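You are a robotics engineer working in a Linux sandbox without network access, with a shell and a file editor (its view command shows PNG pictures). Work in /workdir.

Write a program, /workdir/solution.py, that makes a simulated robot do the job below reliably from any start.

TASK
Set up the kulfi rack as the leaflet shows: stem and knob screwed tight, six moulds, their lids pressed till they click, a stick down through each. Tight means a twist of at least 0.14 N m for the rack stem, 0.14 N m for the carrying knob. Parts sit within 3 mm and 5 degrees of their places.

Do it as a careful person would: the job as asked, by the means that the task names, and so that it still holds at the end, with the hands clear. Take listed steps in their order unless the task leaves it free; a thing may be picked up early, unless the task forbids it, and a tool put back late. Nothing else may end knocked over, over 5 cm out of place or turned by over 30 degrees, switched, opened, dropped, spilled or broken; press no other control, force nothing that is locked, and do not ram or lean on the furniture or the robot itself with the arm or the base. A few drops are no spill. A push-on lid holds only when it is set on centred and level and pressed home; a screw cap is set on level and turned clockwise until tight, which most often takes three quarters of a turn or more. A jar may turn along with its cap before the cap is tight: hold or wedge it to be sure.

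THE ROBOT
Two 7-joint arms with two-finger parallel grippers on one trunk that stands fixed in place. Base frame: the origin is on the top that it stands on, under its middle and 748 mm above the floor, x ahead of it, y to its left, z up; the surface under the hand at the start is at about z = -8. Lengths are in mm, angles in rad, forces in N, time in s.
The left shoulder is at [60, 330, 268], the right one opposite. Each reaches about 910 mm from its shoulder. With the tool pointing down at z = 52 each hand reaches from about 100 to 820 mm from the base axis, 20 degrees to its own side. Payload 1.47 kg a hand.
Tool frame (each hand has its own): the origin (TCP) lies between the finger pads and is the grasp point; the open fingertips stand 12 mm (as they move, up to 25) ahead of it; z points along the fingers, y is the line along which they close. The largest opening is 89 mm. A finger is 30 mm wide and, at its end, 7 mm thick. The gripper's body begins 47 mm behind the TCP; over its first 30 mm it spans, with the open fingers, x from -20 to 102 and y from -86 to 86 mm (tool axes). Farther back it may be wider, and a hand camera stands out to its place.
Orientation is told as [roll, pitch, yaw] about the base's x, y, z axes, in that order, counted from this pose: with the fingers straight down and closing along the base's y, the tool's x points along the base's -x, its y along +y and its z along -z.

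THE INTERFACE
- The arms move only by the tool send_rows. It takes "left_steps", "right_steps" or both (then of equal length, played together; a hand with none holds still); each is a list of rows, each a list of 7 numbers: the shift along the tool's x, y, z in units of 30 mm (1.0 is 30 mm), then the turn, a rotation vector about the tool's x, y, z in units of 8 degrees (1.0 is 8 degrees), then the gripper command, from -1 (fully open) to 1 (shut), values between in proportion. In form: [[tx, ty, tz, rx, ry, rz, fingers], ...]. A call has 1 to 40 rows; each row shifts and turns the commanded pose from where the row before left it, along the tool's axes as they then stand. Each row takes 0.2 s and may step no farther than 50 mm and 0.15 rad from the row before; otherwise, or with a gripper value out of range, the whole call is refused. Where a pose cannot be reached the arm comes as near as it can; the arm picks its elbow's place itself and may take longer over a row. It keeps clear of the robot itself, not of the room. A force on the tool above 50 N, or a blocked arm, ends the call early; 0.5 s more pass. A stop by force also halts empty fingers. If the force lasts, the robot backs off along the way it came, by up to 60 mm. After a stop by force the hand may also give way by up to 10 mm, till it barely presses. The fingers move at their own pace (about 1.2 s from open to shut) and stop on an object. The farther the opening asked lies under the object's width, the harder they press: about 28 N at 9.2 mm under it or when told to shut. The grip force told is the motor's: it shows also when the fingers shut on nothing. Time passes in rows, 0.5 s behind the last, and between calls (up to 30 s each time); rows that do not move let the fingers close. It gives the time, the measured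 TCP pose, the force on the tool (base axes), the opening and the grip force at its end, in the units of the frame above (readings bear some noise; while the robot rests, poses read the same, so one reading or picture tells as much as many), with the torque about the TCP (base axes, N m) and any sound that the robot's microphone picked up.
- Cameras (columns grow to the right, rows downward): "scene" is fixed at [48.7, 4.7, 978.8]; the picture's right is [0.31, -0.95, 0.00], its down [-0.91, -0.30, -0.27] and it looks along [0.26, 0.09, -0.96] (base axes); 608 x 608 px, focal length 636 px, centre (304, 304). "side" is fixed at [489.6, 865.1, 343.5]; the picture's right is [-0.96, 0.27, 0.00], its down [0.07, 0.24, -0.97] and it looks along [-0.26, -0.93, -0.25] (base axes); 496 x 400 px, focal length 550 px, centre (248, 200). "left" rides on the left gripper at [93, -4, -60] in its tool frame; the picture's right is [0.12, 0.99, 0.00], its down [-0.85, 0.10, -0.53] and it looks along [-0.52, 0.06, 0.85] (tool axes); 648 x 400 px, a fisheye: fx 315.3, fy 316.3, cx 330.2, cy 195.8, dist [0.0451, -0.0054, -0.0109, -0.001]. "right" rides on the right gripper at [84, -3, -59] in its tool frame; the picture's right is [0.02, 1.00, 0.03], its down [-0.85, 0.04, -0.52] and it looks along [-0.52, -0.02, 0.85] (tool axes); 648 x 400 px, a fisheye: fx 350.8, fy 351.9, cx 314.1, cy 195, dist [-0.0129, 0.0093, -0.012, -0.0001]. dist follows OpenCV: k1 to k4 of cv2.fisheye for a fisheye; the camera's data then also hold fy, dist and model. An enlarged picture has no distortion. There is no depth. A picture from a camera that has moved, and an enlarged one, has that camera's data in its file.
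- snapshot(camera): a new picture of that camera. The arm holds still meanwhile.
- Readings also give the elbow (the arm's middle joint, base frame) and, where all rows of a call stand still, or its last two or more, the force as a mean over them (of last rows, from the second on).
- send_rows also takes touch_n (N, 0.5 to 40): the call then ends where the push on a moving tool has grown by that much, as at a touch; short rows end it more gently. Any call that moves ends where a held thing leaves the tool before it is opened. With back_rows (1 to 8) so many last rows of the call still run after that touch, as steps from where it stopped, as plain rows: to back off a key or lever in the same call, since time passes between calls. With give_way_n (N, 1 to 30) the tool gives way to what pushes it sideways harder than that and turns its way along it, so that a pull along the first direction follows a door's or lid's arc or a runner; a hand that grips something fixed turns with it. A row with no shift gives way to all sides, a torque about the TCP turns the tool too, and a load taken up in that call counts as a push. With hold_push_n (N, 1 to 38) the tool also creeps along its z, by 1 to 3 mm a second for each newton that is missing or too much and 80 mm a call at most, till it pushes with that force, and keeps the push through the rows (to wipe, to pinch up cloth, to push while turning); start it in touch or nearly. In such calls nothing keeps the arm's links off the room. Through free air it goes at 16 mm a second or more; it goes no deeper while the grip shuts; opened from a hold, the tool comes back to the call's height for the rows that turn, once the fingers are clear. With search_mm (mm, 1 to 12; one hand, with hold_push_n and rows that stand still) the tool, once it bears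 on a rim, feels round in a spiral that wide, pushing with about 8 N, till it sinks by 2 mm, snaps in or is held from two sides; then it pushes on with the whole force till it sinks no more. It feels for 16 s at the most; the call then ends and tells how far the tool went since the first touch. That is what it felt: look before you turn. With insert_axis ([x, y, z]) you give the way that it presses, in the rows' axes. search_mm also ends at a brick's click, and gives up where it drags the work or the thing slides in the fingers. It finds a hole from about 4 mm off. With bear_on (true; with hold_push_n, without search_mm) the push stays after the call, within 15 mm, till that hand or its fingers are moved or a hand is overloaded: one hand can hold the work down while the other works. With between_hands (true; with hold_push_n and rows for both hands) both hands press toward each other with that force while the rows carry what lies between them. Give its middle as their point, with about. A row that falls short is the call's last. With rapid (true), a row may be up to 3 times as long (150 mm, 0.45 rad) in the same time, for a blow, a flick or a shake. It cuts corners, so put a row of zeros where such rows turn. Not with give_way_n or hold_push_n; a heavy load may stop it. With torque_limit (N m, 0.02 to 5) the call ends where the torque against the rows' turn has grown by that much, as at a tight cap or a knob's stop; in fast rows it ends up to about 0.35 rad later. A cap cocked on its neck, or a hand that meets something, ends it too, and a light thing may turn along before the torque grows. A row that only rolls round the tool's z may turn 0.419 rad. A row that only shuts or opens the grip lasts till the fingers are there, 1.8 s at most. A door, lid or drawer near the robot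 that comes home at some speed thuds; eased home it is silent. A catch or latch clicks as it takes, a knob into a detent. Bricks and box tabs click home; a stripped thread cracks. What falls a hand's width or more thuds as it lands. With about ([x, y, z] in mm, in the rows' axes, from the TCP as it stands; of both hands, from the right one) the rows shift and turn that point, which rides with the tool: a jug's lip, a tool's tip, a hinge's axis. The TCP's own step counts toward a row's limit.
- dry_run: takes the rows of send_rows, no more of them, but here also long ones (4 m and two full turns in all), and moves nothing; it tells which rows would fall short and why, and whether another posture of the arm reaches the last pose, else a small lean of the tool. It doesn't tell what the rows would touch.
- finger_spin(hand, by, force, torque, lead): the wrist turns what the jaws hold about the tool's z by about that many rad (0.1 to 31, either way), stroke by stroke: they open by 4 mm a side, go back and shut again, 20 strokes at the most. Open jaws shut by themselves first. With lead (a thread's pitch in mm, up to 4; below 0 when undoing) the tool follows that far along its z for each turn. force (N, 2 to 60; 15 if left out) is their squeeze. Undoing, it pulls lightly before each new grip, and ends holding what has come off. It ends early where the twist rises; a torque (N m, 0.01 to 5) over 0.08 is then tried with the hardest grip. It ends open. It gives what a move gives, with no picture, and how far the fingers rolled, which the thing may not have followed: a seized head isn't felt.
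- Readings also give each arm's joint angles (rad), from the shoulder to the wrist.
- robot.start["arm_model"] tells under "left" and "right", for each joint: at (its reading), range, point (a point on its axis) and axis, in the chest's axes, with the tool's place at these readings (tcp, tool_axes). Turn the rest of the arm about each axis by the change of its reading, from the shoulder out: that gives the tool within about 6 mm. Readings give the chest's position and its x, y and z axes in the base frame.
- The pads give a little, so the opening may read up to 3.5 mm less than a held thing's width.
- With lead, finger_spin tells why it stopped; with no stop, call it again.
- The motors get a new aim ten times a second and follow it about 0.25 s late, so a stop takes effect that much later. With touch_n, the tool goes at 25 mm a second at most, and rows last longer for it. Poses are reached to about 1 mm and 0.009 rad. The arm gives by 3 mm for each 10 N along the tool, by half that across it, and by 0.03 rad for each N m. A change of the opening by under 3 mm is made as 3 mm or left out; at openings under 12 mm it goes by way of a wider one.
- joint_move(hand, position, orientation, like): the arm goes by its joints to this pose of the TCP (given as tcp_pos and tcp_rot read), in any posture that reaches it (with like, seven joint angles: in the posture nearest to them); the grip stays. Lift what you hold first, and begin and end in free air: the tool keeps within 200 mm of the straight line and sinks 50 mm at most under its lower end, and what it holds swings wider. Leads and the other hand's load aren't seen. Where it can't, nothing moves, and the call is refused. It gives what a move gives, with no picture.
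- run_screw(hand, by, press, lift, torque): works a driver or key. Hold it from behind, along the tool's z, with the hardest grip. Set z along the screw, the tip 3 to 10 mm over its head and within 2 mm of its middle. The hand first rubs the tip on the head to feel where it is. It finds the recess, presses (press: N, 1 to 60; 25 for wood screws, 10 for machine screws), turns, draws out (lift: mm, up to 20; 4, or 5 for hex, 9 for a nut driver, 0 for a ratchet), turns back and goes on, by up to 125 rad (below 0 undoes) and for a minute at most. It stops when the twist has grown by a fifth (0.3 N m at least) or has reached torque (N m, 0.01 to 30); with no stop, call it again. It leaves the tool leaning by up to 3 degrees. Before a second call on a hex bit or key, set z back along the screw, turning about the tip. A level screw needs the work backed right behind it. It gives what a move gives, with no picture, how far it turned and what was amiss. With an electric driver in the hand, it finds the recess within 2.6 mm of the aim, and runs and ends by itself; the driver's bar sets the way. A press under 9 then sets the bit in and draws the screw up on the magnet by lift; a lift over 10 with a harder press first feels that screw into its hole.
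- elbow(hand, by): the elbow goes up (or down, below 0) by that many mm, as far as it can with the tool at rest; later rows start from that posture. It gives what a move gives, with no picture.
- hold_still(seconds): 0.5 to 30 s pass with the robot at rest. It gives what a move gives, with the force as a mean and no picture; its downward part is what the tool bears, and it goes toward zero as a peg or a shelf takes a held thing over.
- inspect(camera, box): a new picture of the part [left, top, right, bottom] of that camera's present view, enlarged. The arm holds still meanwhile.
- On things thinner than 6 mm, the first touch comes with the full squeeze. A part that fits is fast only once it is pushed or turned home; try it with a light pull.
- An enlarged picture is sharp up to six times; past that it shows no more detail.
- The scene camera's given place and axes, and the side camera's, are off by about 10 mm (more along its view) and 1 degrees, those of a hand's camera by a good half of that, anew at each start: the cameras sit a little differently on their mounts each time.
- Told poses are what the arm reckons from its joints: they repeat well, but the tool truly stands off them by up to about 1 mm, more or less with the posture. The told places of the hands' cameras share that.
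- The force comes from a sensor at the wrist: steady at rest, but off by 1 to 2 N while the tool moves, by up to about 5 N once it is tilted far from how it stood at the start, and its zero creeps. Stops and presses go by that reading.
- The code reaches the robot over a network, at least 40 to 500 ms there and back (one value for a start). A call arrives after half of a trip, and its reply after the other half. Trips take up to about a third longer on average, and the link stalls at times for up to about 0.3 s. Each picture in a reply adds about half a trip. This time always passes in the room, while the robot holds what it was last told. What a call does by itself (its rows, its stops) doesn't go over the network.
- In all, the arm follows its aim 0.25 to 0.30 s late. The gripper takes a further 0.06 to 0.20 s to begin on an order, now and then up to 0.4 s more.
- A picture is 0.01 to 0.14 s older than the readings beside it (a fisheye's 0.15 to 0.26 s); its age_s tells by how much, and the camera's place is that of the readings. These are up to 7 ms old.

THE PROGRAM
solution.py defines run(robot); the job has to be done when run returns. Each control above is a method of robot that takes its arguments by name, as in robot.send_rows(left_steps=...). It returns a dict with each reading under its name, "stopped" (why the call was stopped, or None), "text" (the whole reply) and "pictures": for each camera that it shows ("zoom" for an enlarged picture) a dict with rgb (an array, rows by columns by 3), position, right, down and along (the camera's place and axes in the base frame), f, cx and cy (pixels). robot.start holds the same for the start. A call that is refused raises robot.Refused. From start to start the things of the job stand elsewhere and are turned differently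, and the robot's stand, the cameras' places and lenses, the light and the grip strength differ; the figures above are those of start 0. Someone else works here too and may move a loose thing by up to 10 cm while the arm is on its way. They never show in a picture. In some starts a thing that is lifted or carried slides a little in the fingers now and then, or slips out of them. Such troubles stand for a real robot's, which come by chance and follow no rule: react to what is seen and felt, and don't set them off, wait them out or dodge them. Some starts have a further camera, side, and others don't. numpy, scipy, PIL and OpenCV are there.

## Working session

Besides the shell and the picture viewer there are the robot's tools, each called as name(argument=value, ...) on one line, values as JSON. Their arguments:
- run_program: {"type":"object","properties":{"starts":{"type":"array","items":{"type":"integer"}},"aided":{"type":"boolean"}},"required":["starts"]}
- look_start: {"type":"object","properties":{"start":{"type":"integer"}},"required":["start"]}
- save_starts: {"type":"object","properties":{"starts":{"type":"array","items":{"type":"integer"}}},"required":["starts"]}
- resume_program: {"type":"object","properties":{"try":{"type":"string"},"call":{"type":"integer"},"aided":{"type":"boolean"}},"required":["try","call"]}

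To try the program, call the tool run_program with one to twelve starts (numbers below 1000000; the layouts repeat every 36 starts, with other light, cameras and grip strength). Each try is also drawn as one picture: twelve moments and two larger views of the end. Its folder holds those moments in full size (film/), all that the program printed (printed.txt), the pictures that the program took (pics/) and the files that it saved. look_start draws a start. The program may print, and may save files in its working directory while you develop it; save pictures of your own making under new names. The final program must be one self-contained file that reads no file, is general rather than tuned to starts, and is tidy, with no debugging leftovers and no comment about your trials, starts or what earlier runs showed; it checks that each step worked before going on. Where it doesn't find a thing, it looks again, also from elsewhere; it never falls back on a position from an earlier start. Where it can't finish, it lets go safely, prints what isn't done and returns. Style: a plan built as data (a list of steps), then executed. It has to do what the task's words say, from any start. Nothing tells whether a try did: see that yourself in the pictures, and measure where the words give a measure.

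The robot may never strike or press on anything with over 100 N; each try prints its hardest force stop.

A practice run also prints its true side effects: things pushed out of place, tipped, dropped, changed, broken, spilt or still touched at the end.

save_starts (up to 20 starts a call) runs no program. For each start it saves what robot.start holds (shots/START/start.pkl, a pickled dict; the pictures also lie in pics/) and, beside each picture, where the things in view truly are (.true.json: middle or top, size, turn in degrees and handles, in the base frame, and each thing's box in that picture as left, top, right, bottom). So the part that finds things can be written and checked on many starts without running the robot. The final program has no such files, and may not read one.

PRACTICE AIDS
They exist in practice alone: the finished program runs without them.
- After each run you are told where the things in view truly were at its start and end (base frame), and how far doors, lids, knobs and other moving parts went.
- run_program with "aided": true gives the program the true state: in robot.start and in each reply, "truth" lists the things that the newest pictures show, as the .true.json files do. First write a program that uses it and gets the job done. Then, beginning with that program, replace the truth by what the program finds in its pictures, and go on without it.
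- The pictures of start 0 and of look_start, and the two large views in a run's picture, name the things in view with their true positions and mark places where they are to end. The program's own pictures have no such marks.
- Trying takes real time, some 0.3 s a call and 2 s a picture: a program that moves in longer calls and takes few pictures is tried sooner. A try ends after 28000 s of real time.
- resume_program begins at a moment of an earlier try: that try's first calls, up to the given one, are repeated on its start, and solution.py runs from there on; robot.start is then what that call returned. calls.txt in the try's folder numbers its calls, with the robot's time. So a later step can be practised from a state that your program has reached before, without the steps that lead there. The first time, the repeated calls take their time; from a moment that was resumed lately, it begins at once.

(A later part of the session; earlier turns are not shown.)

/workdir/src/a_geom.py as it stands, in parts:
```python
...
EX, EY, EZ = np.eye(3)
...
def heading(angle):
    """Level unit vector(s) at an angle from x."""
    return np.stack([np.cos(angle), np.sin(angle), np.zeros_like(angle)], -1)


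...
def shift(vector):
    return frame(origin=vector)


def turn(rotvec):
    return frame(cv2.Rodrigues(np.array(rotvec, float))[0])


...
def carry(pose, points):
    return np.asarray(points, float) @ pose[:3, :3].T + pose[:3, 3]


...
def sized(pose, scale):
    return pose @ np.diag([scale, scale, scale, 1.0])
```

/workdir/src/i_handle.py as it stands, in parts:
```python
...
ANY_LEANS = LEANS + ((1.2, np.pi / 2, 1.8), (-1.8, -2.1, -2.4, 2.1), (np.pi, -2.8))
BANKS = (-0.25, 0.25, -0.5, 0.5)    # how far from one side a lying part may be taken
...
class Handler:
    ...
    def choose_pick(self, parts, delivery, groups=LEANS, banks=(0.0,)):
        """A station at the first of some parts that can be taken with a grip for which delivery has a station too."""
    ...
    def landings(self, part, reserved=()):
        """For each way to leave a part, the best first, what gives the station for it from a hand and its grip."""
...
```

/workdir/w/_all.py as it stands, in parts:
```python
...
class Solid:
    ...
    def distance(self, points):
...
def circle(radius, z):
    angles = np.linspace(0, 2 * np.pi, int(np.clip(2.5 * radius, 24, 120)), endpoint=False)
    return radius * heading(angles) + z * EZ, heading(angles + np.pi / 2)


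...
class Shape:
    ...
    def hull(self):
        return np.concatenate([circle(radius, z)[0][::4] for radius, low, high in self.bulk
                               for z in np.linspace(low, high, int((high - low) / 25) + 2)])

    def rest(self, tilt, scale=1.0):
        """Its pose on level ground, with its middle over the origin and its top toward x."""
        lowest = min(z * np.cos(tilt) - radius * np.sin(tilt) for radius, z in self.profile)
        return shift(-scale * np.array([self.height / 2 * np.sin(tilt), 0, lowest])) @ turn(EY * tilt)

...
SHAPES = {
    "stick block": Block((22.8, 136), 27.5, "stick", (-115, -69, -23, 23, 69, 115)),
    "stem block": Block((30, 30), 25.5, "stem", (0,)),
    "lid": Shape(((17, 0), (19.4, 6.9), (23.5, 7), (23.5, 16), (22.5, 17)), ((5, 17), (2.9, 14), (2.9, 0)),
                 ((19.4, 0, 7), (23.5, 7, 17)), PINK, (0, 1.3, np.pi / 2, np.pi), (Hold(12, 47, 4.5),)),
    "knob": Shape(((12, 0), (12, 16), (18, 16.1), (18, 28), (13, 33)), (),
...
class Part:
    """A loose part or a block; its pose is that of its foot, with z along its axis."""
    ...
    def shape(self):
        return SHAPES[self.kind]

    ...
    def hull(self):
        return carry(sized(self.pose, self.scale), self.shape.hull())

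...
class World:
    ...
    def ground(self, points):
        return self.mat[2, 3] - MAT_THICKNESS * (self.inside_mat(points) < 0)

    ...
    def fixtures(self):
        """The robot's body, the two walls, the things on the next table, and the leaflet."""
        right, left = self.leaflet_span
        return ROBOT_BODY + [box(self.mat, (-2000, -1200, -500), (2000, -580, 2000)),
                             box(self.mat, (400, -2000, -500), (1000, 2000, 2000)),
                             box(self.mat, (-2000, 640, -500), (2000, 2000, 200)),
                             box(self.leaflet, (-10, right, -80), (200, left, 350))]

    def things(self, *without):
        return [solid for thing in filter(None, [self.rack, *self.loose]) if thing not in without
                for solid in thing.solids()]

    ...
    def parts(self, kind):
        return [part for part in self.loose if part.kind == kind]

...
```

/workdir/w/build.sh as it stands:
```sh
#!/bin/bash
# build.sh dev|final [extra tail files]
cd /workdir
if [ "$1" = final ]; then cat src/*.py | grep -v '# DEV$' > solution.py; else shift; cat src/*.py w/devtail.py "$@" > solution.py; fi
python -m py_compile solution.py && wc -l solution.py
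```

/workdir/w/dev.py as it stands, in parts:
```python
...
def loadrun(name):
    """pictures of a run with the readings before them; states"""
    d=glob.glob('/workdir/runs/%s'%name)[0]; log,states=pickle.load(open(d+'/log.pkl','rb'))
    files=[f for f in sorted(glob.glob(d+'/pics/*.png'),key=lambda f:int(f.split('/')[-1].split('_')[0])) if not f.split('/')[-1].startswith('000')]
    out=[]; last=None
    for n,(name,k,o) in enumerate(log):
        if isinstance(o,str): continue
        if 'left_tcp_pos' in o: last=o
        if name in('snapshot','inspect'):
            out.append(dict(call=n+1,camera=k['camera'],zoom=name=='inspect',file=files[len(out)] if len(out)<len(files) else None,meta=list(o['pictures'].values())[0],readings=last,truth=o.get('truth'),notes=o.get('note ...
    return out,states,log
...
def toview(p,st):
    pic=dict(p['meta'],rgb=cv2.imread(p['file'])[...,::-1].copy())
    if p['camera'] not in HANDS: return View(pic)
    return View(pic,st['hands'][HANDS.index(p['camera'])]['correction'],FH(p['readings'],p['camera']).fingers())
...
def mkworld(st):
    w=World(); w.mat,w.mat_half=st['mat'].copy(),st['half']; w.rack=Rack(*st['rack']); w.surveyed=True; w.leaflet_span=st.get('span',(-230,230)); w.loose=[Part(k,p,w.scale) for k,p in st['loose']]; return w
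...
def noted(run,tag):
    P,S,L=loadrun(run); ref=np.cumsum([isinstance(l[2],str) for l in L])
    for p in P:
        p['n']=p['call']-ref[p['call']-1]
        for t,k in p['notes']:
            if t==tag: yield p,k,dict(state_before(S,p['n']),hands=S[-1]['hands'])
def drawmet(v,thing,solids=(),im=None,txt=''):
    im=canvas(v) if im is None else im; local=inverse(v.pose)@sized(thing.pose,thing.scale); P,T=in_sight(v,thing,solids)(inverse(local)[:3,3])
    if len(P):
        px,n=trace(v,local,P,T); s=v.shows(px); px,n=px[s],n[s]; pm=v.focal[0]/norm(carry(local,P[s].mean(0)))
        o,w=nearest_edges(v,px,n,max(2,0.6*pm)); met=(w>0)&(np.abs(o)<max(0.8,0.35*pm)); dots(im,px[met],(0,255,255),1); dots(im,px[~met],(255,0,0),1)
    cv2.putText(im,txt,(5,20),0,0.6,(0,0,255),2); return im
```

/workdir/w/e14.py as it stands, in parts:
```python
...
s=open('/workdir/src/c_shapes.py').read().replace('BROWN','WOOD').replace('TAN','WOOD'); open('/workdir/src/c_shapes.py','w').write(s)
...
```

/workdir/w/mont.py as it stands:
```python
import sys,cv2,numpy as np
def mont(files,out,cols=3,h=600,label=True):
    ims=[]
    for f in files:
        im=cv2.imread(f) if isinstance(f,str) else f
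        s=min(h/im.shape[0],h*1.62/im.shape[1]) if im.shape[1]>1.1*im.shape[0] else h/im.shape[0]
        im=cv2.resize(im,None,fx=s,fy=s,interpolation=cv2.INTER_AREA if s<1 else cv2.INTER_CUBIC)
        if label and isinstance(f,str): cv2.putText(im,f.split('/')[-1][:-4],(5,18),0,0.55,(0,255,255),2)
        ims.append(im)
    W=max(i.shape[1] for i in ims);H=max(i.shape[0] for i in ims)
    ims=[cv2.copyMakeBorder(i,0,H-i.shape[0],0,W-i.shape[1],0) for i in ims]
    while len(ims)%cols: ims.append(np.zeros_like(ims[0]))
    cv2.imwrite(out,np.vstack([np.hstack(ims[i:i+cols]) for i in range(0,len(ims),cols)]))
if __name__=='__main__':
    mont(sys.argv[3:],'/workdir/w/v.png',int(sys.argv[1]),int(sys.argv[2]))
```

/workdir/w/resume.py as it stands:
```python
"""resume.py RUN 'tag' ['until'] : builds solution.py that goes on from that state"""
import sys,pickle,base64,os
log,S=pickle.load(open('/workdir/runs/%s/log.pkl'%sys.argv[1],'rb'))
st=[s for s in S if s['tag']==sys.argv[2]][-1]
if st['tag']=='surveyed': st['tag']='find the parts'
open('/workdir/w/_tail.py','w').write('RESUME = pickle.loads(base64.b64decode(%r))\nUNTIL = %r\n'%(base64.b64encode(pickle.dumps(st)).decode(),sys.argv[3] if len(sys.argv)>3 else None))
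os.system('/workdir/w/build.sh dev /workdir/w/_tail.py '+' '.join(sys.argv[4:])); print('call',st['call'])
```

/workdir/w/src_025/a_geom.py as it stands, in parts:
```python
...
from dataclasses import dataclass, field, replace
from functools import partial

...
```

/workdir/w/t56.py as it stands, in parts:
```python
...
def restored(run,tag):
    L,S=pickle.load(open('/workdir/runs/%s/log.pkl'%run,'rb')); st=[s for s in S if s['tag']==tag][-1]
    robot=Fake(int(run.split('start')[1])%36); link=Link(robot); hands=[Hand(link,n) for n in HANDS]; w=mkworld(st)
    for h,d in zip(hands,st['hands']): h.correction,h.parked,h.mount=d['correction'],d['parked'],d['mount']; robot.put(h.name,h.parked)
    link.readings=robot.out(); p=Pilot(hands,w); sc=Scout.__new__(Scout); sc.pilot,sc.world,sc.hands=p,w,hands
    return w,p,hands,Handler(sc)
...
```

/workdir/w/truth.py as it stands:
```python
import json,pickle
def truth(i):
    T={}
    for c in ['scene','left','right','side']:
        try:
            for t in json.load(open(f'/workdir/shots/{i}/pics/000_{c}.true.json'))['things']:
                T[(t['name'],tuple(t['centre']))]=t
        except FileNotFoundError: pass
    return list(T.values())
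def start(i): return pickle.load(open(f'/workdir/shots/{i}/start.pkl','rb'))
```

```bash
cd /workdir/w && sed -i 's/^from functools import partial/from functools import lru_cache, partial/' ../src/a_geom.py && grep -c BANKS ../src/i_handle.py && cat > t58.py <<'EOF'
"""parts that rolled against something: can they be taken?"""
from t56 import *
import collections
def can(H,part,banks,holds=None):
    for landing in H.landings(part):
        for part.taken_at in range(holds or len(part.shape.holds)):
            st=H.choose_pick([part],landing,ANY_LEANS,banks)
            if st: return st
    return None
if __name__=='__main__':
    w,p,hands,H=restored('027_start112','put mould 5 in'); m=w.parts('mould')[0]; t=time.time()
    st=can(H,m,(0.0,)); print(m.taken_at,st.hand.name,st.pose,st.merit,time.time()-t); t=time.time()
    st=can(H,m,BANKS,2); print(m.taken_at,st.hand.name,st.pose,st.merit,time.time()-t)
    dice=np.random.default_rng(int(sys.argv[1])); t=time.time(); runs=[d.split('/')[-1] for d in glob.glob('/workdir/runs/02[57]*') if '112' not in d]
    while time.time()-t<400:
        kind,tag=[('mould','put mould 2 in'),('mould','put mould 4 in'),('stem','find the parts'),('knob','screw the stem tight'),('lid','click lid 2 home'),('stick','put stick 2 in')][dice.integers(6)]
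        run=runs[dice.integers(len(runs))]; w,p,hands,H=restored(run,tag); old=w.parts(kind)[0]; w.loose.remove(old); sh=SHAPES[kind]
        tilt={'mould':1.485,'stem':1.523,'knob':1.21,'lid':dice.choice([0,np.pi]),'stick':np.pi/2}[kind]
        solids=w.fixtures()+w.things()
        def at(c,yaw): return Part(kind,shift((*c[:2],w.ground(c)))@turn(EZ*yaw)@sh.rest(tilt,w.scale),w.scale)
        def gap(q):
            pts=carry(sized(q.pose,q.scale),np.concatenate([circle(r,z)[0] for r,lo,hi in sh.bulk for z in np.linspace(lo,hi,12)])); return min(s.distance(pts).min() for s in solids)
        while True:
            c=old.middle+dice.random()*(w.rack.top-old.middle)+dice.normal(size=3)*50; yaw=dice.random()*6.28
            if gap(at(c,yaw))>0: break
        way=heading(yaw+np.pi/2*dice.choice([-1,1])); n=0
        while gap(at(c,yaw))>0.5 and n<(15 if kind in('lid','stick') else 60): c=c+2*way; n+=1
        q=at(c,yaw); g=gap(q)
        if g>8: continue
        w.loose.append(q); t0=time.time(); a=can(H,q,(0.0,)); b=a or can(H,q,BANKS)
        near=min([(min(s.distance(q.hull()).min() for s in th.solids()),getattr(th,'kind','rack')) for th in [w.rack]+w.loose[:-1]]+[(min(s.distance(q.hull()).min() for s in w.fixtures()),'fixture')])[1]
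        print(kind,'plain' if a else 'banked' if b else 'NONE',near,run,q.middle,'cpu %.0f'%(time.time()-t0),flush=True)
EOF
export OMP_NUM_THREADS=1; (timeout 560 python t58.py 1 > d1.txt 2>&1 &  timeout 560 python t58.py 2 > d2.txt 2>&1; wait); head -9 d1.txt; cat d1.txt d2.txt | grep cpu | awk '{print $1,$2}' | sort | uniq -c; grep -h NONE d1.txt d2.txt | awk '{print $1,$2,$3}' | sort | uniq -c
```

```text
2
2 left [[  0.99   0.13   0.09 521.08]
 [  0.13  -0.99   0.01 300.75]
 [  0.09  -0.    -1.    27.1 ]
 [  0.     0.     0.     1.  ]] 25.851705637129697 5.5302112102508545
0 left [[  0.99   0.07   0.14 580.43]
 [  0.13  -0.88  -0.46 318.52]
 [  0.09   0.48  -0.87  37.46]
 [  0.     0.     0.     1.  ]] 13.182607914797845 2.2842445373535156
stem NONE mould 025_start135 [300.72 -46.26  13.83] cpu 49
      1 knob banked
      6 knob plain
      1 lid plain
      1 mould NONE
      6 mould banked
     14 mould plain
      4 stem NONE
      1 stem banked
     10 stem plain
      4 stick NONE
      7 stick plain
      1 mould NONE rack
      1 stem NONE mould
      3 stem NONE rack
      1 stick NONE fixture
      3 stick NONE rack
```

```bash
cd /workdir && python w/resume.py 027_start112 'put mould 5 in' 'put mould 6 in'
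```

```text
2335 solution.py
call 390
```

resume_program(try="027_start112", call=390)

```text
start 112: the program ran to its end; ended at 1148 s after 125 calls; force stops 0; side effects: none; picture: runs/028_start112/film.png
truly, at the start (base frame, mm): mould rack middle [295.0, 20.0, 36.0], turned -81.0 degrees; kulfi mould middle [293.0, 298.0, 45.0], turned -60.0 degrees; bamboo stick middle [495.0, -8.0, 76.0], turned 97.0 degrees; kulfi mould middle [120.0, 152.0, 37.0], turned 68.0 degrees; bamboo stick middle [489.0, 40.0, 76.0], turned 97.0 degrees; kulfi mould middle [115.0, 55.0, 37.0], turned 72.0 degrees; bamboo stick middle [483.0, 89.0, 76.0], turned 97.0 degrees; kulfi mould middle [271.0, 196.0, 45.0], turned -134.0 degrees; bamboo stick middle [477.0, 138.0, 76.0], turned 97.0 degrees; kulfi mould middle [365.0, 223.0, 45.0], turned -35.0 degrees; bamboo stick middle [471.0, 187.0, 76.0], turned 97.0 degrees; kulfi mould middle [545.0, 304.0, 15.0], turned 92.0 degrees; bamboo stick middle [465.0, 236.0, 76.0], turned 97.0 degrees; rack stem middle [500.0, -73.0, 66.0], turned -148.0 degrees; carrying knob middle [423.0, 42.0, 20.0], turned -68.0 degrees; mould lid middle [104.0, -174.0, 3.0], turned 143.0 degrees
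truly, at the end (base frame, mm): mould rack middle [298.0, 20.0, 36.0], turned -80.0 degrees; kulfi mould middle [311.0, -48.0, 50.0], turned -37.0 degrees; bamboo stick middle [495.0, -9.0, 76.0], turned 97.0 degrees; kulfi mould middle [246.0, -25.0, 50.0], turned -47.0 degrees; bamboo stick middle [489.0, 40.0, 76.0], turned 97.0 degrees; kulfi mould middle [286.0, 89.0, 50.0], turned -144.0 degrees; bamboo stick middle [483.0, 89.0, 76.0], turned 97.0 degrees; kulfi mould middle [351.0, 65.0, 50.0], turned -81.0 degrees; bamboo stick middle [477.0, 138.0, 76.0], turned 97.0 degrees; kulfi mould middle [233.0, 43.0, 50.0], turned 127.0 degrees; bamboo stick middle [472.0, 187.0, 76.0], turned 97.0 degrees; kulfi mould middle [363.0, -3.0, 50.0], turned -155.0 degrees; bamboo stick middle [466.0, 236.0, 76.0], turned 97.0 degrees; rack stem middle [298.0, 20.0, 116.0], turned 135.0 degrees; carrying knob middle [298.0, 20.0, 181.0], turned 69.0 degrees; mould lid middle [104.0, -174.0, 3.0], turned 143.0 degrees
se [ 344.  -306.2   44.2] [-0.  0. -1.] score 0.07 True
  pick right [268.3 223.3  44.2] lean 0.26 open 62
   examine mould [311.1 239.   21.3] tilt 85.0 moved [ 1.5  0.8 -0.8] share 0.58 True
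   rack [298.2  20.2   2.8] [ 0.3  0.3 40.2] share 0.58
   held foot [-0.   0.2  0.5] turn 0.4 share 0.84
   rests at -0.7 [-2.5  1.8  1.1]
   examine mould [362.6  -3.1  49.8] tilt 0.2 moved [-0.4  0.2 -0.7] share 0.92 True
== [put mould 6 in] call 513 sim 1147 real 408 cpu 188
The kulfi rack is set up.
```

```bash
cd /workdir && grep -v '^\s*$' runs/028_start112/printed.txt | cut -c1-150 | grep -v 'fallen.*False *$' | head -90; cat src/h_scout.py
```

```text
  aside left [521.1 300.8  27.1] lean 1.57 open 46
   examine mould [544.7 303.7  12.7] tilt 84.9 moved [-0.7 -0.4 -2.8] share 0.87 True
survey [309.7 238.7  21.7] None left ['mould']
survey [309.7 238.7  21.7] 0.0 left ['mould']
survey [309.7 238.7  21.7] 1.5707963267948966 left ['mould']
survey [309.7 238.7  21.7] 3.141592653589793 left ['mould']
survey [309.7 238.7  21.7] 4.71238898038469 left ['mould']
   fallen mould False [310.3 238.3  22.4] [-0.9 -0.3  0.1] score 0.22 True
   examine mould [310.1 237.8  22.3] tilt 86.1 moved [-0.3 -0.3  0.2] share 0.36 False
   examine mould [306.3 249.7  22.4] tilt 86.7 moved [-0.   0.2  0.1] share 0.16 False
   fallen mould False [310.  238.6  22.4] [-0.9 -0.3  0.1] score 0.19 True
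   examine mould [310.2 238.2  22.1] tilt 86.1 moved [ 0.1 -0.2 -0.8] share 0.23 False
   examine mould [306.3 249.7  22.2] tilt 86.3 moved [ 0.3  0.1 -0.2] share 0.24 False
   fallen mould False [341.9 207.2  23. ] [-0.3  0.9  0.1] score 0.08 True
   examine mould [342.8 203.9  22.9] tilt 85.8 moved [ 1.  -3.3  0.1] share 0.08 False
   examine mould [342.4 204.   22.5] tilt 85.0 moved [ 0.  -0.4 -0. ] share 0.17 False
survey [254.6 281.7  21.7] None left ['mould']
survey [423.4 301.9  21.7] None left ['mould']
survey [276.  103.   21.7] None left ['mould']
survey [444.8 123.2  21.7] None left ['mould']
  #451 REFUSED joint_move it found no way there; nothing moved
  #452 REFUSED joint_move it found no way there; nothing moved
survey [ 95.8 262.6  21.7] None left ['mould']
survey [117.2  83.9  21.7] None left ['mould']
survey [297.5 -75.8  21.7] None left ['mould']
survey [466.3 -55.5  21.7] None left ['mould']
survey [138.6 -94.8  21.7] None left ['mould']
survey [ 318.9 -254.5   21.7] None left ['mould']
survey [ 487.7 -234.3   21.7] None left ['mould']
survey [ 160.  -273.5   21.7] None left ['mould']
   fallen mould False [310.3 238.3  22.4] [-0.9 -0.3  0.1] score 0.22 True
   examine mould [310.3 238.1  22.3] tilt 86.4 moved [-0.1 -0.1 -0. ] share 0.28 False
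   examine mould [306.4 249.3  21.3] tilt 86.7 moved [ 0.3 -0.   0. ] share 0.19 False
   fallen mould False [309.6 238.2  22.2] [-0.9 -0.3  0.1] score 0.20 True
   examine mould [309.9 238.1  21.7] tilt 85.3 moved [ 0.2 -0.1 -0.6] share 0.50 True
   fallen mould False [116.4 221.7  17.2] [ 0.  1. -0.] score 0.10 True
   fallen mould False [ 125.6 -308.8   12.6] [-0.   1.   0.1] score 0.09 True
   fallen mould False [ 125.5 -309.    11.7] [-0.   1.   0.1] score 0.08 True
   fallen mould False [ 183.9 -305.9   15.7] [-1.  0.  0.] score 0.08 True
   fallen mould False [ 344.  -306.2   44.2] [-0.  0. -1.] score 0.07 True
  pick right [268.3 223.3  44.2] lean 0.26 open 62
   examine mould [311.1 239.   21.3] tilt 85.0 moved [ 1.5  0.8 -0.8] share 0.58 True
   rack [298.2  20.2   2.8] [ 0.3  0.3 40.2] share 0.58
   held foot [-0.   0.2  0.5] turn 0.4 share 0.84
   rests at -0.7 [-2.5  1.8  1.1]
   examine mould [362.6  -3.1  49.8] tilt 0.2 moved [-0.4  0.2 -0.7] share 0.92 True
== [put mould 6 in] call 513 sim 1147 real 408 cpu 188
The kulfi rack is set up.


# ---------------------------------------------------------------- looking round

# Distance, slant and bearing of the looks at the rack that calibrate a hand's camera.
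CALIBRATION_LOOKS = ((330, 0.15, -1.4), (200, 0.65, 0.0), (320, 0.6, 1.4), (210, 0.4, 2.8))
# Places to look at, in the mat's frame: a grid over the mat and the table before it, then the table round them.
NEAR_PLACES = ((100, -90), (100, -270), (-70, -270), (-230, -270), (-230, -90), (-70, -90),
               (100, 90), (-70, 90), (100, 270), (-70, 270), (-230, 270), (-230, 90))
FAR_PLACES = ((-380, 130), (-380, -130), (-190, -480), (50, -480), (270, -370), (270, 370), (50, 480), (-190, 480))
STEEP, SLANTED = (0.1, 0.4, 0.7), (0.5, 0.35, 0.7)
# The support that a fit needs where a part is expected, and where it is newly found.
LIKELY, RACK_SEEN, FALLEN_SEEN = 0.35, 0.32, 0.08
SURE = {"stick block": 0.6, "stem block": 0.6, "lid": 0.47, "knob": 0.55, "mould": 0.55, "stem": 0.55, "stick": 0.55}


class Scout:
    """Keeps the world up to date by looking."""

    def __init__(self, link, pilot):
        self.link, self.pilot, self.world, self.hands = link, pilot, pilot.world, pilot.hands
        self.lost_near = None   # where a part that is missing now was last known to be

    def face(self, hands, target, distance, slants, bearing=None):
        """Bring the camera of one of the hands to face a target; gives that hand, or None if none can."""
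        station = self.pilot.go(lambda: best(self.pilot.lookout(hand, target, distance, slants, bearing)
                                             for hand in hands))
        if station is None:
            return None
        if not station.hand.held:
            station.hand.grip(FULL_OPENING)
        station.hand.settle()
        return station.hand

    def places(self, grid):
        return [carry(self.world.mat, (x, y, 20)) for x, y in grid]

    def spot_mat(self):
        self.world.mat, self.world.mat_half = find_mat(View(self.link.snapshot("scene")))

    def spot_rack(self, hand):
        """The rack as a hand first sees it: where the scene camera shows it, or else anywhere on the table."""
        world = self.world
        scene = View(self.link.snapshot("scene"))
        rough = find_rack(scene, carry(world.mat, (-90, 0, 0)), 250, world.rack)
        guesses = [carry(rack.pose, EZ * 35) for rack in (world.rack, rough) if rack]
        for target in guesses + self.places(NEAR_PLACES):
            if self.face([hand], target, 330, (0.15, 0.4), hand.arm.side * CALIBRATION_LOOKS[0][2]):
                rack = find_rack(hand.look(), target, SCAN_SPAN, world.rack)
                if rack and rough and world.rack is None:
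                    mat, world.mat_half = find_mat(scene)
                    world.mat = shift(np.clip(rack.pose[:3, 3] - rough.pose[:3, 3], -50, 50)) @ mat
                if rack:
                    return rack
        raise Trouble("the rack wasn't found")

    def calibrate(self, hand):
        """Measure the rack and the mount of a hand's camera on pictures from several sides."""
        world, rack, views = self.world, self.spot_rack(hand), []
        target = carry(rack.pose, EZ * 35)
        for distance, slant, bearing in CALIBRATION_LOOKS:
            if self.face([hand], target, distance, (slant, 0.55, 0.3), hand.arm.side * bearing):
                views.append(hand.look(target[None], 110))
        if len(views) < 3:
            raise Trouble("the rack can't be seen from enough sides")
        for lean in (0 * EZ, *(0.06 * heading(np.arange(6) * np.pi / 3 - np.pi / 2))):
            guess = Rack(about(shift(target), np.r_[0, 0, 0, lean]) @ rack.pose, rack.scale)
            share, fitted, correction = fit_mount(guess, views)
            if share > 0.6:
                fitted.scale = (fitted.scale + (world.rack or fitted).scale) / 2
                world.rack, hand.correction = fitted, correction
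                return self.level_mat()
        raise Trouble("the pictures of the rack don't agree")

    def level_mat(self):
        """Take the mat's height from the rack, which rests on it, on the table, or on both."""
        world = self.world
        rim = carry(sized(world.rack.pose, world.scale), circle(PLATE_RADIUS, 0)[0])
        if np.ptp(rim[:, 2]) > 4:
            world.mat[2, 3] = rim[:, 2].min() + MAT_THICKNESS
        else:
            world.mat[2, 3] = rim[:, 2].mean() + MAT_THICKNESS * (world.inside_mat(rim.mean(0)) < -45)

    def track_rack(self, hand, guesses=()):
        """Measure the rack again from where a hand is; tells whether it is about where it was, or is guessed."""
        world, guesses = self.world, guesses or [self.world.rack]
        solids = world.fixtures() + world.things(world.rack) + (hand.load.solids() if hand.held else [])
        view = hand.look(edge_points(guesses[0], hand.eye), 15)
        share, seen = max((measure_rack(view, guess, solids) for guess in guesses), key=lambda fit: fit[0])
        dev_note("rack", seen=seen.pose, fitted=list(seen.fitted), share=share)  # DEV
        print("   rack", seen.pose[:3, 3], rotvec(seen.pose) * 57.3, "share %.2f" % share)  # DEV
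        if share > RACK_SEEN:
            world.rack.pose = seen.pose
        return share > RACK_SEEN

    def regain_rack(self, hand):
        """Find the rack again: by a better look at where it was, or else anywhere and turned any way."""
        for guesses in (lambda: [self.world.rack], lambda: self.spot_rack(hand).turnings()):
            guesses = guesses()
            if self.face([hand], guesses[0].top, 300, (0.3, 0.1, 0.6)) and self.track_rack(hand, guesses):
                return
        raise Trouble("the rack wasn't found again")

    def verify(self, view, part, least, *without):
        """Measure a part on an enlarged picture; tells whether it is there. Some things are known not to hide it."""
        solids = self.world.things(part, *without)
        share, seen = measure(view, part, solids + self.world.fixtures())
        there = share > least and is_plain(view, seen, solids, 0.1)
        dev_note("examine", part=(part.kind, part.pose), seen=seen.pose, share=share)  # DEV
        print("   examine", part.kind, seen.middle, "tilt %.1f" % np.degrees(seen.tilt), "moved", seen.top - part.top, "share %.2f" % share, there)  # DEV
        if there:
            part.pose = seen.pose
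        return there

    def examine(self, hand, part, least, *without):
        return self.verify(hand.look(edge_points(part, hand.eye), 10), part, least, *without)

    def missing(self):
        """The kinds of which there should be more than are known."""
        known = [part.kind for part in self.world.loose] + [kind for kind, _ in self.world.rack.fitted]
        known += [hand.held.kind for hand in self.hands if hand.held]
        return [kind for kind, count in COUNTS.items() if known.count(kind) < count]

    def scan(self, hand, centre):
        """Look for missing parts that stand round a place, and note those that are found; gives the picture."""
        world, view = self.world, hand.look()
        for kind in self.missing():
            tried = []
            for part in sightings(view, world, kind, centre) if SHAPES[kind].stands() else ():
                if (kind not in self.missing() or not world.has_room(part)
                        or len(tried) >= 3 or any(norm(part.top - top) < 10 for top in tried)):
                    continue
                if self.examine(hand, part, SURE[kind]) and world.has_room(part):
                    world.add(part)
                else:
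                    tried.append(part.top)
        return view

    def confirm(self, guess, least):
        """A fallen part if a close look shows it. It may lie beside the guess, as a highlight can pass for its side."""
        hand, pivot = self.face(self.hands, guess.middle, 260, STEEP), shift(guess.middle)
        if hand is None:
            return None
        view = hand.look(edge_points(guess, hand.eye), 20)
        if self.verify(view, replace(guess), least):
            return guess
        _, x = refine([view], guess, pivot, (9, 9, 1, 0.02, 0.02, 0.08), self.world.filled(fallen=True), 2500,
                      (1.5, 1.0, 0.6, 0.4, 0.4))
        part = guess.moved(about(pivot, x))
        return part if self.verify(view, part, SURE[part.kind] + 0.05) and self.world.has_room(part, True) else None

    def gather_fallen(self, views, places, leaning):
        """Note the missing parts that several pictures show fallen round some places."""
        world = self.world
        for kind in (kind for kind in self.missing() if isinstance(SHAPES[kind], Shape)):
            for view in views:
                view.disregard(world.outlines(view.eye))
            for score, part in fallen(views, world, kind, places, leaning)[:8]:
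                if score > 0.06: print("   fallen", kind, leaning, part.middle, part.pose[:3, 2], "score %.2f" % score, world.has_room(part, True))  # DEV
                if score > FALLEN_SEEN and kind in self.missing() and world.has_room(part, fallen=True):
                    part = self.confirm(part, SURE[kind] - (score > 2 * FALLEN_SEEN) * 0.15)
                    if part:
                        world.add(max(part, part.reversed(), key=world.handiness) if part.shape.reversible else part)

    def restock(self, block):
        """Look for missing parts in the holes of a block."""
        for part in block.contents():
            if part.kind in self.missing() and not self.world.standing_at([part]):
                hand = self.face(self.hands, part.middle, 240, (0.7, 0.5, 0.35), np.pi)
                if hand and self.examine(hand, part, SURE[part.kind] - 0.12):
                    self.world.add(part)

    def rounds(self):
        """Rounds of looks, each of (place, slants, bearing), from the likeliest on."""
        grid = self.places(NEAR_PLACES)
        if self.lost_near is not None:
            near = np.append(self.lost_near[:2], self.world.mat[2, 3] + 20)
            grid.sort(key=lambda place: norm(place - near))
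            yield [(near, STEEP, None)] + [(near, SLANTED, k * np.pi / 2) for k in range(4)]
        yield [(place, STEEP, None) for place in grid]
        yield [(place, STEEP, None) for place in self.places(FAR_PLACES)]
        yield [(place, SLANTED, None) for place in grid]

    def survey(self):
        """Look round the table till everything is found."""
        world, views, searched = self.world, [], []
        for looks in self.rounds():
            for place, slants, bearing in looks:
                hand = self.missing() and self.face(self.hands, place, 330, slants, bearing)
                if self.missing(): print("survey", place, bearing, hand and hand.name, self.missing())  # DEV
                if hand:
                    views.append(self.scan(hand, place))
            if world.surveyed:
                for block in [part for part in world.loose if part not in searched]:
                    self.restock(block)
                    searched.append(block)
            elif len(views) <= len(NEAR_PLACES):
                world.mat, world.mat_half = fit_mat(world, views)
                world.leaflet_span = fit_leaflet(world, views)
            places, slants, _ = zip(*looks)
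            self.gather_fallen(views, places, leaning=False)
            if SLANTED in slants:
                self.gather_fallen(views, places, leaning=True)
            if not self.missing():
                break
        world.surveyed, self.lost_near = True, None

    def lose(self, hand, part):
        """Forget a part that isn't where it was, and its block's load if that has moved too, and look for them."""
        world, gone = self.world, [part]
        for block in world.parts(f"{part.kind} block"):
            load, top = world.standing_at(block.contents()), block.top
            if part in load and self.face([hand], top, 330, STEEP):
                there = self.examine(hand, block, LIKELY)
                gone += [] if there else [block]
                gone += [] if there and norm((block.top - top)[:2]) < 2.5 else load
        world.loose = [other for other in world.loose if other not in gone]
        self.lost_near = part.middle
        self.survey()
```

```bash
cd /workdir/w && cat > t59.py <<'EOF'
from dev import *
ims=[]
for p,k,st in noted('028_start112','examine'):
    v=toview(p,st); w=mkworld(st); part=Part(k['part'][0],k['seen'],w.scale)
    if part.lying: ims.append(cv2.resize(drawmet(v,part,txt='%d %.2f'%(p['n'],k['share'])),(420,420))); print(p['n'],p['file'])
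ims=ims[:12]; ims+=[ims[0]*0]*(-len(ims)%4)
cv2.imwrite('o.png',np.vstack([np.hstack(ims[i:i+4]) for i in range(0,len(ims),4)]))
EOF
python t59.py; ls ../runs/028_start112/pics | head
```

```text
12 /workdir/runs/028_start112/pics/442_right.png
43 /workdir/runs/028_start112/pics/480_left.png
43 /workdir/runs/028_start112/pics/480_left.png
46 /workdir/runs/028_start112/pics/484_zoom.png
46 /workdir/runs/028_start112/pics/484_zoom.png
49 /workdir/runs/028_start112/pics/487_zoom.png
49 /workdir/runs/028_start112/pics/487_zoom.png
94 /workdir/runs/028_start112/pics/535_left.png
94 /workdir/runs/028_start112/pics/535_left.png
97 /workdir/runs/028_start112/pics/539_zoom.png
105 /workdir/runs/028_start112/pics/542_zoom.png
439_zoom.json
439_zoom.png
440_scene.json
440_scene.png
441_left.json
441_left.png
442_right.json
442_right.png
451_zoom.json
451_zoom.png
```

View /workdir/w/o.png

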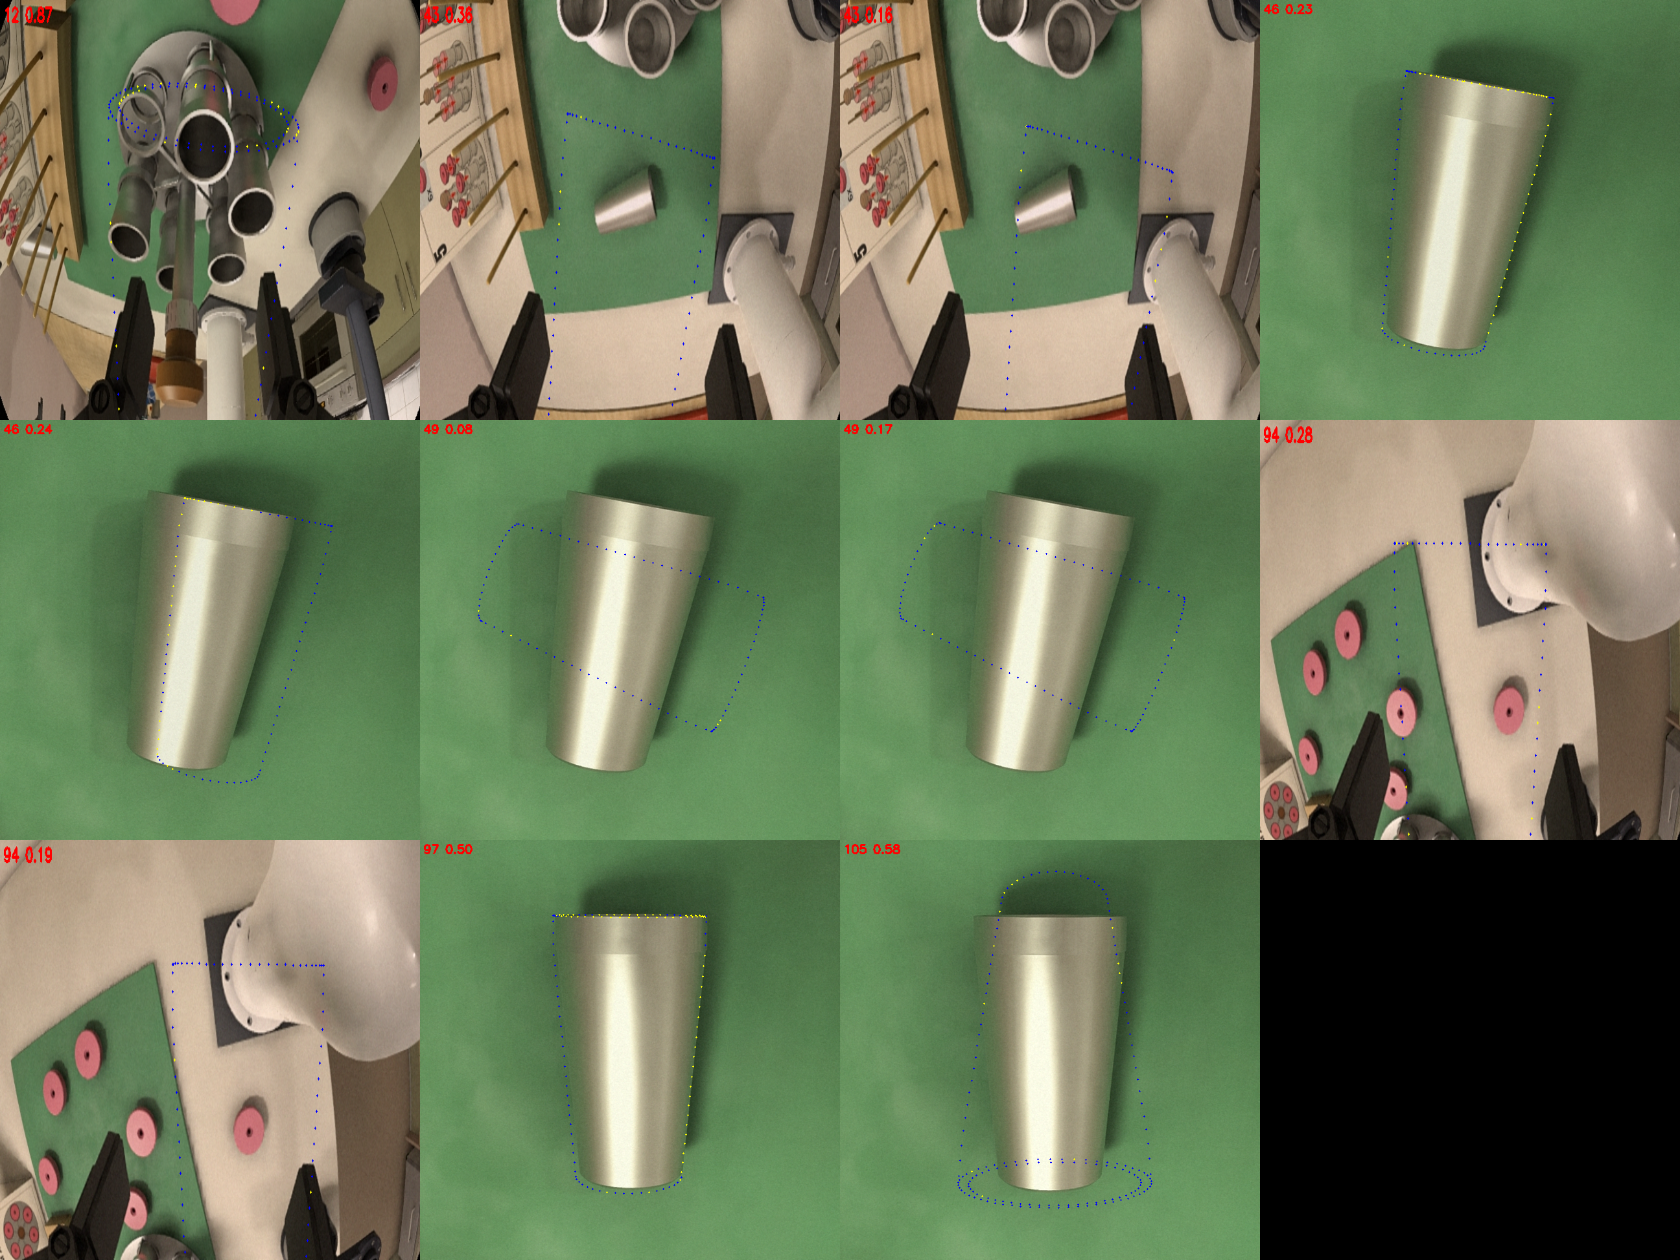

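```bash
cd /workdir && python - <<'EOF'
s=open('w/dev.py').read()
s=s.replace("    out=[]; last=None\n","    files=files[max(0,len(files)-sum(n in('snapshot','inspect') and not isinstance(o,str) for n,k,o in log)):]\n    out=[]; last=None\n")
open('w/dev.py','w').write(s)
EOF
cat src/b_view.py; grep -n "^def \|^class " src/g_find.py
```

```text
# ---------------------------------------------------------------- pictures

class View:
    """A picture with its lens, its place in the base frame and the fingers that stand in it."""

    def __init__(self, picture, correction=np.eye(4), fingers=()):
        axes = np.array([picture["right"], picture["down"], picture["along"]], float).T
        self.told = frame(Rotation.from_matrix(axes).as_matrix(), picture["position"])
        self.pose, self.fingers = self.told @ correction, list(fingers)
        self.rgb = np.asarray(picture["rgb"], np.float32)
        self.size = np.array(self.rgb.shape[1::-1])
        self.focal = np.array([picture["f"], picture.get("fy", picture["f"])], float)
        self.centre = np.array([picture["cx"], picture["cy"]], float) - 0.5
        self.fisheye = picture.get("model") == "fisheye"
        self.dist = np.array(picture.get("dist", np.zeros(4)), float)
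        self.smooth = cv2.GaussianBlur(self.rgb, (0, 0), 1.0)
        self.heed, self.fields = np.ones(self.rgb.shape[:2], np.float32), {}

    @property
    def eye(self):
        return self.pose[:3, 3]

    def lens(self, local):
        """Pixels of points given in the camera's own frame."""
        if self.fisheye:
            radius = np.maximum(norm(local[..., :2]), 1e-9)
            angle = np.arctan2(radius, local[..., 2])
            bend = np.polyval([*self.dist[::-1], 1.0], np.minimum(angle, 1.3) ** 2)
            flat = local[..., :2] * (angle * bend / radius)[..., None]
        else:
            flat = local[..., :2] / np.maximum(local[..., 2:], 1e-3)
        return self.centre + self.focal * flat

    def project(self, points):
        return self.lens(carry(inverse(self.pose), points))

    def rays(self, pixels):
        flat = (np.asarray(pixels, float) - self.centre) / self.focal
        depth = np.ones(flat.shape[:-1])
        if self.fisheye:
            angle = bent = np.maximum(norm(flat), 1e-9)
            for _ in range(6):
                angle = bent / np.polyval([*self.dist[::-1], 1.0], angle ** 2)
            depth = bent / np.tan(angle)
        return unit(np.concatenate([flat, depth[..., None]], -1)) @ self.pose[:3, :3].T

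    def at_height(self, pixels, z):
        rays = self.rays(pixels)
        return self.eye + rays * ((z - self.eye[2]) / rays[..., 2])[..., None]

    def shows(self, pixels, border=4):
        return np.all((pixels >= border) & (pixels < self.size - border), -1)

    def sample(self, pixels, image=None):
        """Colours at an array of pixels shaped (rows, columns, 2)."""
        image = self.smooth if image is None else image
        pixels = np.clip(pixels, -50, 5000).astype(np.float32)
        return cv2.remap(image, pixels, None, cv2.INTER_LINEAR, borderMode=cv2.BORDER_REPLICATE)

    def disregard(self, points):
        """Leave the picture's rim and the outlines along some points out of its edges."""
        pixels, self.fields = self.project(points), {}
        heed = np.pad(np.ones_like(self.heed)[1:-1, 1:-1], 1)
        heed[tuple(np.round(pixels[self.shows(pixels)]).astype(int).T[::-1])] = 0
        self.heed = cv2.erode(heed, np.ones((5, 5)))

    def edges(self, blur):
        """The edge field at some blur, less its mean round each pixel, so that grain and stripes count for nothing."""
        blur = max(0.7, round(2 * blur) / 2)
        if blur not in self.fields:
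            edges = edge_field(self.smooth, blur, 1.5, self.heed)
            edges -= cv2.GaussianBlur(edges, (0, 0), 5 * blur)
            self.fields[blur] = np.pad(edges[1:-1, 1:-1], ((1,), (1,), (0,)))
        return self.fields[blur]

    def from_above(self, centre, span):
        """The picture as if the camera looked straight down, with a pixel to the mm at the centre's height."""
        steps = np.arange(-span, span + 1.0)
        pixels = self.project(centre + steps[:, None] * EX - steps[:, None, None] * EY)
        x, y, z = self.eye - centre
        flat = View({"rgb": self.sample(pixels, self.rgb) * self.shows(pixels, 0)[..., None],
                     "position": self.eye, "right": EX, "down": -EY, "along": -EZ,
                     "f": z, "cx": span + 0.5 + x, "cy": span + 0.5 - y})
        flat.heed = self.sample(pixels, self.heed)
        return flat


def edge_field(image, blur, floor=2.5, heed=1.0):
    """Edge direction at each pixel as a doubled angle, fading out where edges are weak."""
    gx = cv2.Sobel(image, cv2.CV_32F, 1, 0, scale=1 / 8)
    gy = cv2.Sobel(image, cv2.CV_32F, 0, 1, scale=1 / 8)
    xx, yy, xy = (gx * gx).mean(2), (gy * gy).mean(2), (gx * gy).mean(2)
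    energy = xx + yy
    level = cv2.dilate(energy, np.ones((3, 3))) + floor ** 2
    return cv2.GaussianBlur(np.dstack([xx - yy, 2 * xy]) * (heed / level)[..., None], (0, 0), blur)


def doubled(normals):
    return np.stack([normals[..., 0] ** 2 - normals[..., 1] ** 2, 2 * normals[..., 0] * normals[..., 1]], -1)


def trace(view, local, points, tangents):
    """Pixels and unit normals of model edges; local takes the model into the camera's frame."""
    pixels = view.lens(placed(local, points))
    way = unit(view.lens(placed(local, points + 0.1 * tangents)) - pixels)
    return pixels, np.stack([-way[..., 1], way[..., 0]], -1)


def slide_scores(edges, pixels, normals, reach):
    """How well an outline lies on an edge field, for each shift of up to reach pixels."""
    low = np.floor(pixels.min(0)).astype(int)
    spot = np.round(pixels - low).astype(int)
    stamp = np.zeros((*(spot.max(0) + 1)[::-1], 2), np.float32)
    np.add.at(stamp, (spot[:, 1], spot[:, 0]), doubled(normals) / len(spot))
    window = cv2.warpAffine(edges, np.float32([[1, 0, reach - low[0]], [0, 1, reach - low[1]]]),
                            (stamp.shape[1] + 2 * reach, stamp.shape[0] + 2 * reach))
    return cv2.matchTemplate(window, stamp, cv2.TM_CCORR)


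def best_slide(edges, pixels, normals, reach, zooms):
    """How each point of an outline moves when it is zoomed and shifted to lie best on an edge field."""
    growths = [(zoom - 1) * (pixels - pixels.mean(0)) for zoom in zooms]
    scores = np.array([slide_scores(edges, pixels + growth, normals, reach) for growth in growths])
    k, row, column = np.unravel_index(scores.argmax(), scores.shape)
    return growths[k] + (column - reach, row - reach)


def nearest_edges(view, pixels, normals, reach):
    """For each outline point, the offset along its normal to the likeliest edge, and a weight."""
    half = int(np.ceil(reach)) + 2
    steps = np.arange(-half, half + 1.0)
    line = pixels[:, None] + steps[:, None] * normals[:, None]
    side = 1.5 * np.stack([normals[:, 1], -normals[:, 0]], -1)[:, None]
    before, middle, after = (view.sample(line + k * side) for k in (-1, 0, 1))
    mean = (before + middle + after) / 3
    across = norm(mean[:, 2:] - mean[:, :-2]) / 2
    askew = norm(after - before)[:, 2:-2] / 3
    left, peak, right = across[:, :-2], across[:, 1:-1], across[:, 2:]
    offsets = steps[2:-2] + np.clip(0.5 * (right - left) / np.maximum(2 * peak - left - right, 1e-6), -0.5, 0.5)
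    is_edge = (peak >= left) & (peak > right) & (peak > 2.0) & (askew < 0.5 * peak)
    merit = is_edge * np.sqrt(peak) * np.exp(-2 * (offsets / reach) ** 2)
    pick = np.arange(len(pixels)), merit.argmax(1)
    return offsets[pick], is_edge[pick] * peak[pick] / (peak[pick] + 4.0)


def support(pixels, normals, met):
    """How well an outline is met all round: the geometric mean of the shares that are met on its four sides."""
    spokes = pixels - pixels.mean(0)
    axes = np.linalg.eigh(spokes.T @ spokes)[1]
    facing = np.abs(normals @ axes).argmax(1)
    sides = 2 * facing + ((spokes @ axes)[np.arange(len(facing)), facing] > 0)
    return float(np.prod((np.bincount(sides, met, 4) + 0.3) / (np.bincount(sides, None, 4) + 1)) ** 0.25)


def fit_edges(sights, spread, slide=0.0, zooms=(1,), start=0.0, reaches=(2.5, 1.8, 1.2, 0.8, 0.6, 0.6)):
    """Fit parameters so that model edges lie on picture edges.

    A sight is (view, outline, local): outline(eye) gives the model's visible edge points and tangents,
    local(x) takes the model into the camera's frame. spread is each parameter's expected size, slide how
    far (mm) each outline is first searched for, in each of the zooms. Gives x and each sight's support.
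    """
    spread = np.asarray(spread, float)
    x = np.zeros(len(spread)) + start
    shares = [0.0] * len(sights)
    for reach in ((None,) if slide else ()) + tuple(reaches):
        matches = []
        for index, (view, outline, local) in enumerate(sights):
            pose = local(x)
            points, tangents = outline(inverse(pose)[:3, 3])
            pixels, normals = trace(view, pose, points, tangents)
            seen = view.shows(pixels)
            if seen.sum() < 12:
                shares[index] = 0.0
                continue
            points, pixels, normals = points[seen], pixels[seen], normals[seen]
            per_mm = view.focal[0] / norm(carry(pose, points.mean(0)))
            if reach is None:
                edges = edge_field(view.smooth, max(1.0, 0.5 * per_mm))
                offsets = np.sum(normals * best_slide(edges, pixels, normals, int(slide * per_mm) + 1, zooms), 1)
                weights, tolerance = np.ones(len(points)), 3.0 * slide * per_mm
            else:
                offsets, weights = nearest_edges(view, pixels, normals, max(2.0, reach * per_mm))
                tolerance = max(0.5, 0.3 * reach * per_mm)
                shares[index] = support(pixels, normals, (weights > 0) & (np.abs(offsets) < max(0.8, 0.35 * per_mm)))
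            matches.append((view, local, points, pixels + offsets[:, None] * normals, normals, weights,
                            np.full(len(points), tolerance)))
        if not matches:
            break

        def misses(values):
            return np.concatenate([np.sum((view.lens(carry(local(values), points)) - goals) * normals, 1)
                                   for view, local, points, goals, normals, _, _ in matches])

        weights, tolerance = (np.concatenate([match[k] for match in matches]) for k in (5, 6))
        miss = misses(x)
        slopes = np.array([(misses(x + 1e-3 * step) - miss) / 1e-3 for step in np.diag(spread)]).T
        change = np.zeros(len(x))
        for _ in range(6):
            trust = weights / (1 + ((miss + slopes @ change) / tolerance) ** 2) / 9.0
            change = -np.linalg.solve(slopes.T @ (slopes * trust[:, None]) + np.eye(len(x)),
                                      slopes.T @ (miss * trust) + x / spread)
        x = x + change * spread
    return x, shares
8:def find_mat(view):
21:def slide_all(view, edges, outline, poses, reach, pace=1):
28:def candidates(view, outline, rests, centre, span, tile, least):
51:def unsized(pose):
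57:def hidden(points, eye, solids):
68:def in_sight(view, thing, solids=()):
80:def edge_points(thing, eye):
85:def is_plain(view, part, solids, least=0.6):
98:def match(view, thing, pivot, spread, slide, solids, start=0.0):
106:def sightings(view, world, kind, centre):
121:def refine(views, part, pivot, spread, solids, count, grains=(1.0, 0.6, 0.4, 0.4)):
141:def pooled(views, world, kind, rests, place, reach=36):
161:def fallen(views, world, kind, places, leaning):
174:def measure(view, part, solids):
188:def measure_about(view, part, pivot, spread, solids):
197:def measure_held(view, part, tool):
203:def measure_rack(view, rack, solids):
219:def find_rack(view, centre, span, known=None):
232:def fit_mount(rack, views):
252:def fit_mat(world, views):
270:def fit_leaflet(world, views):
```

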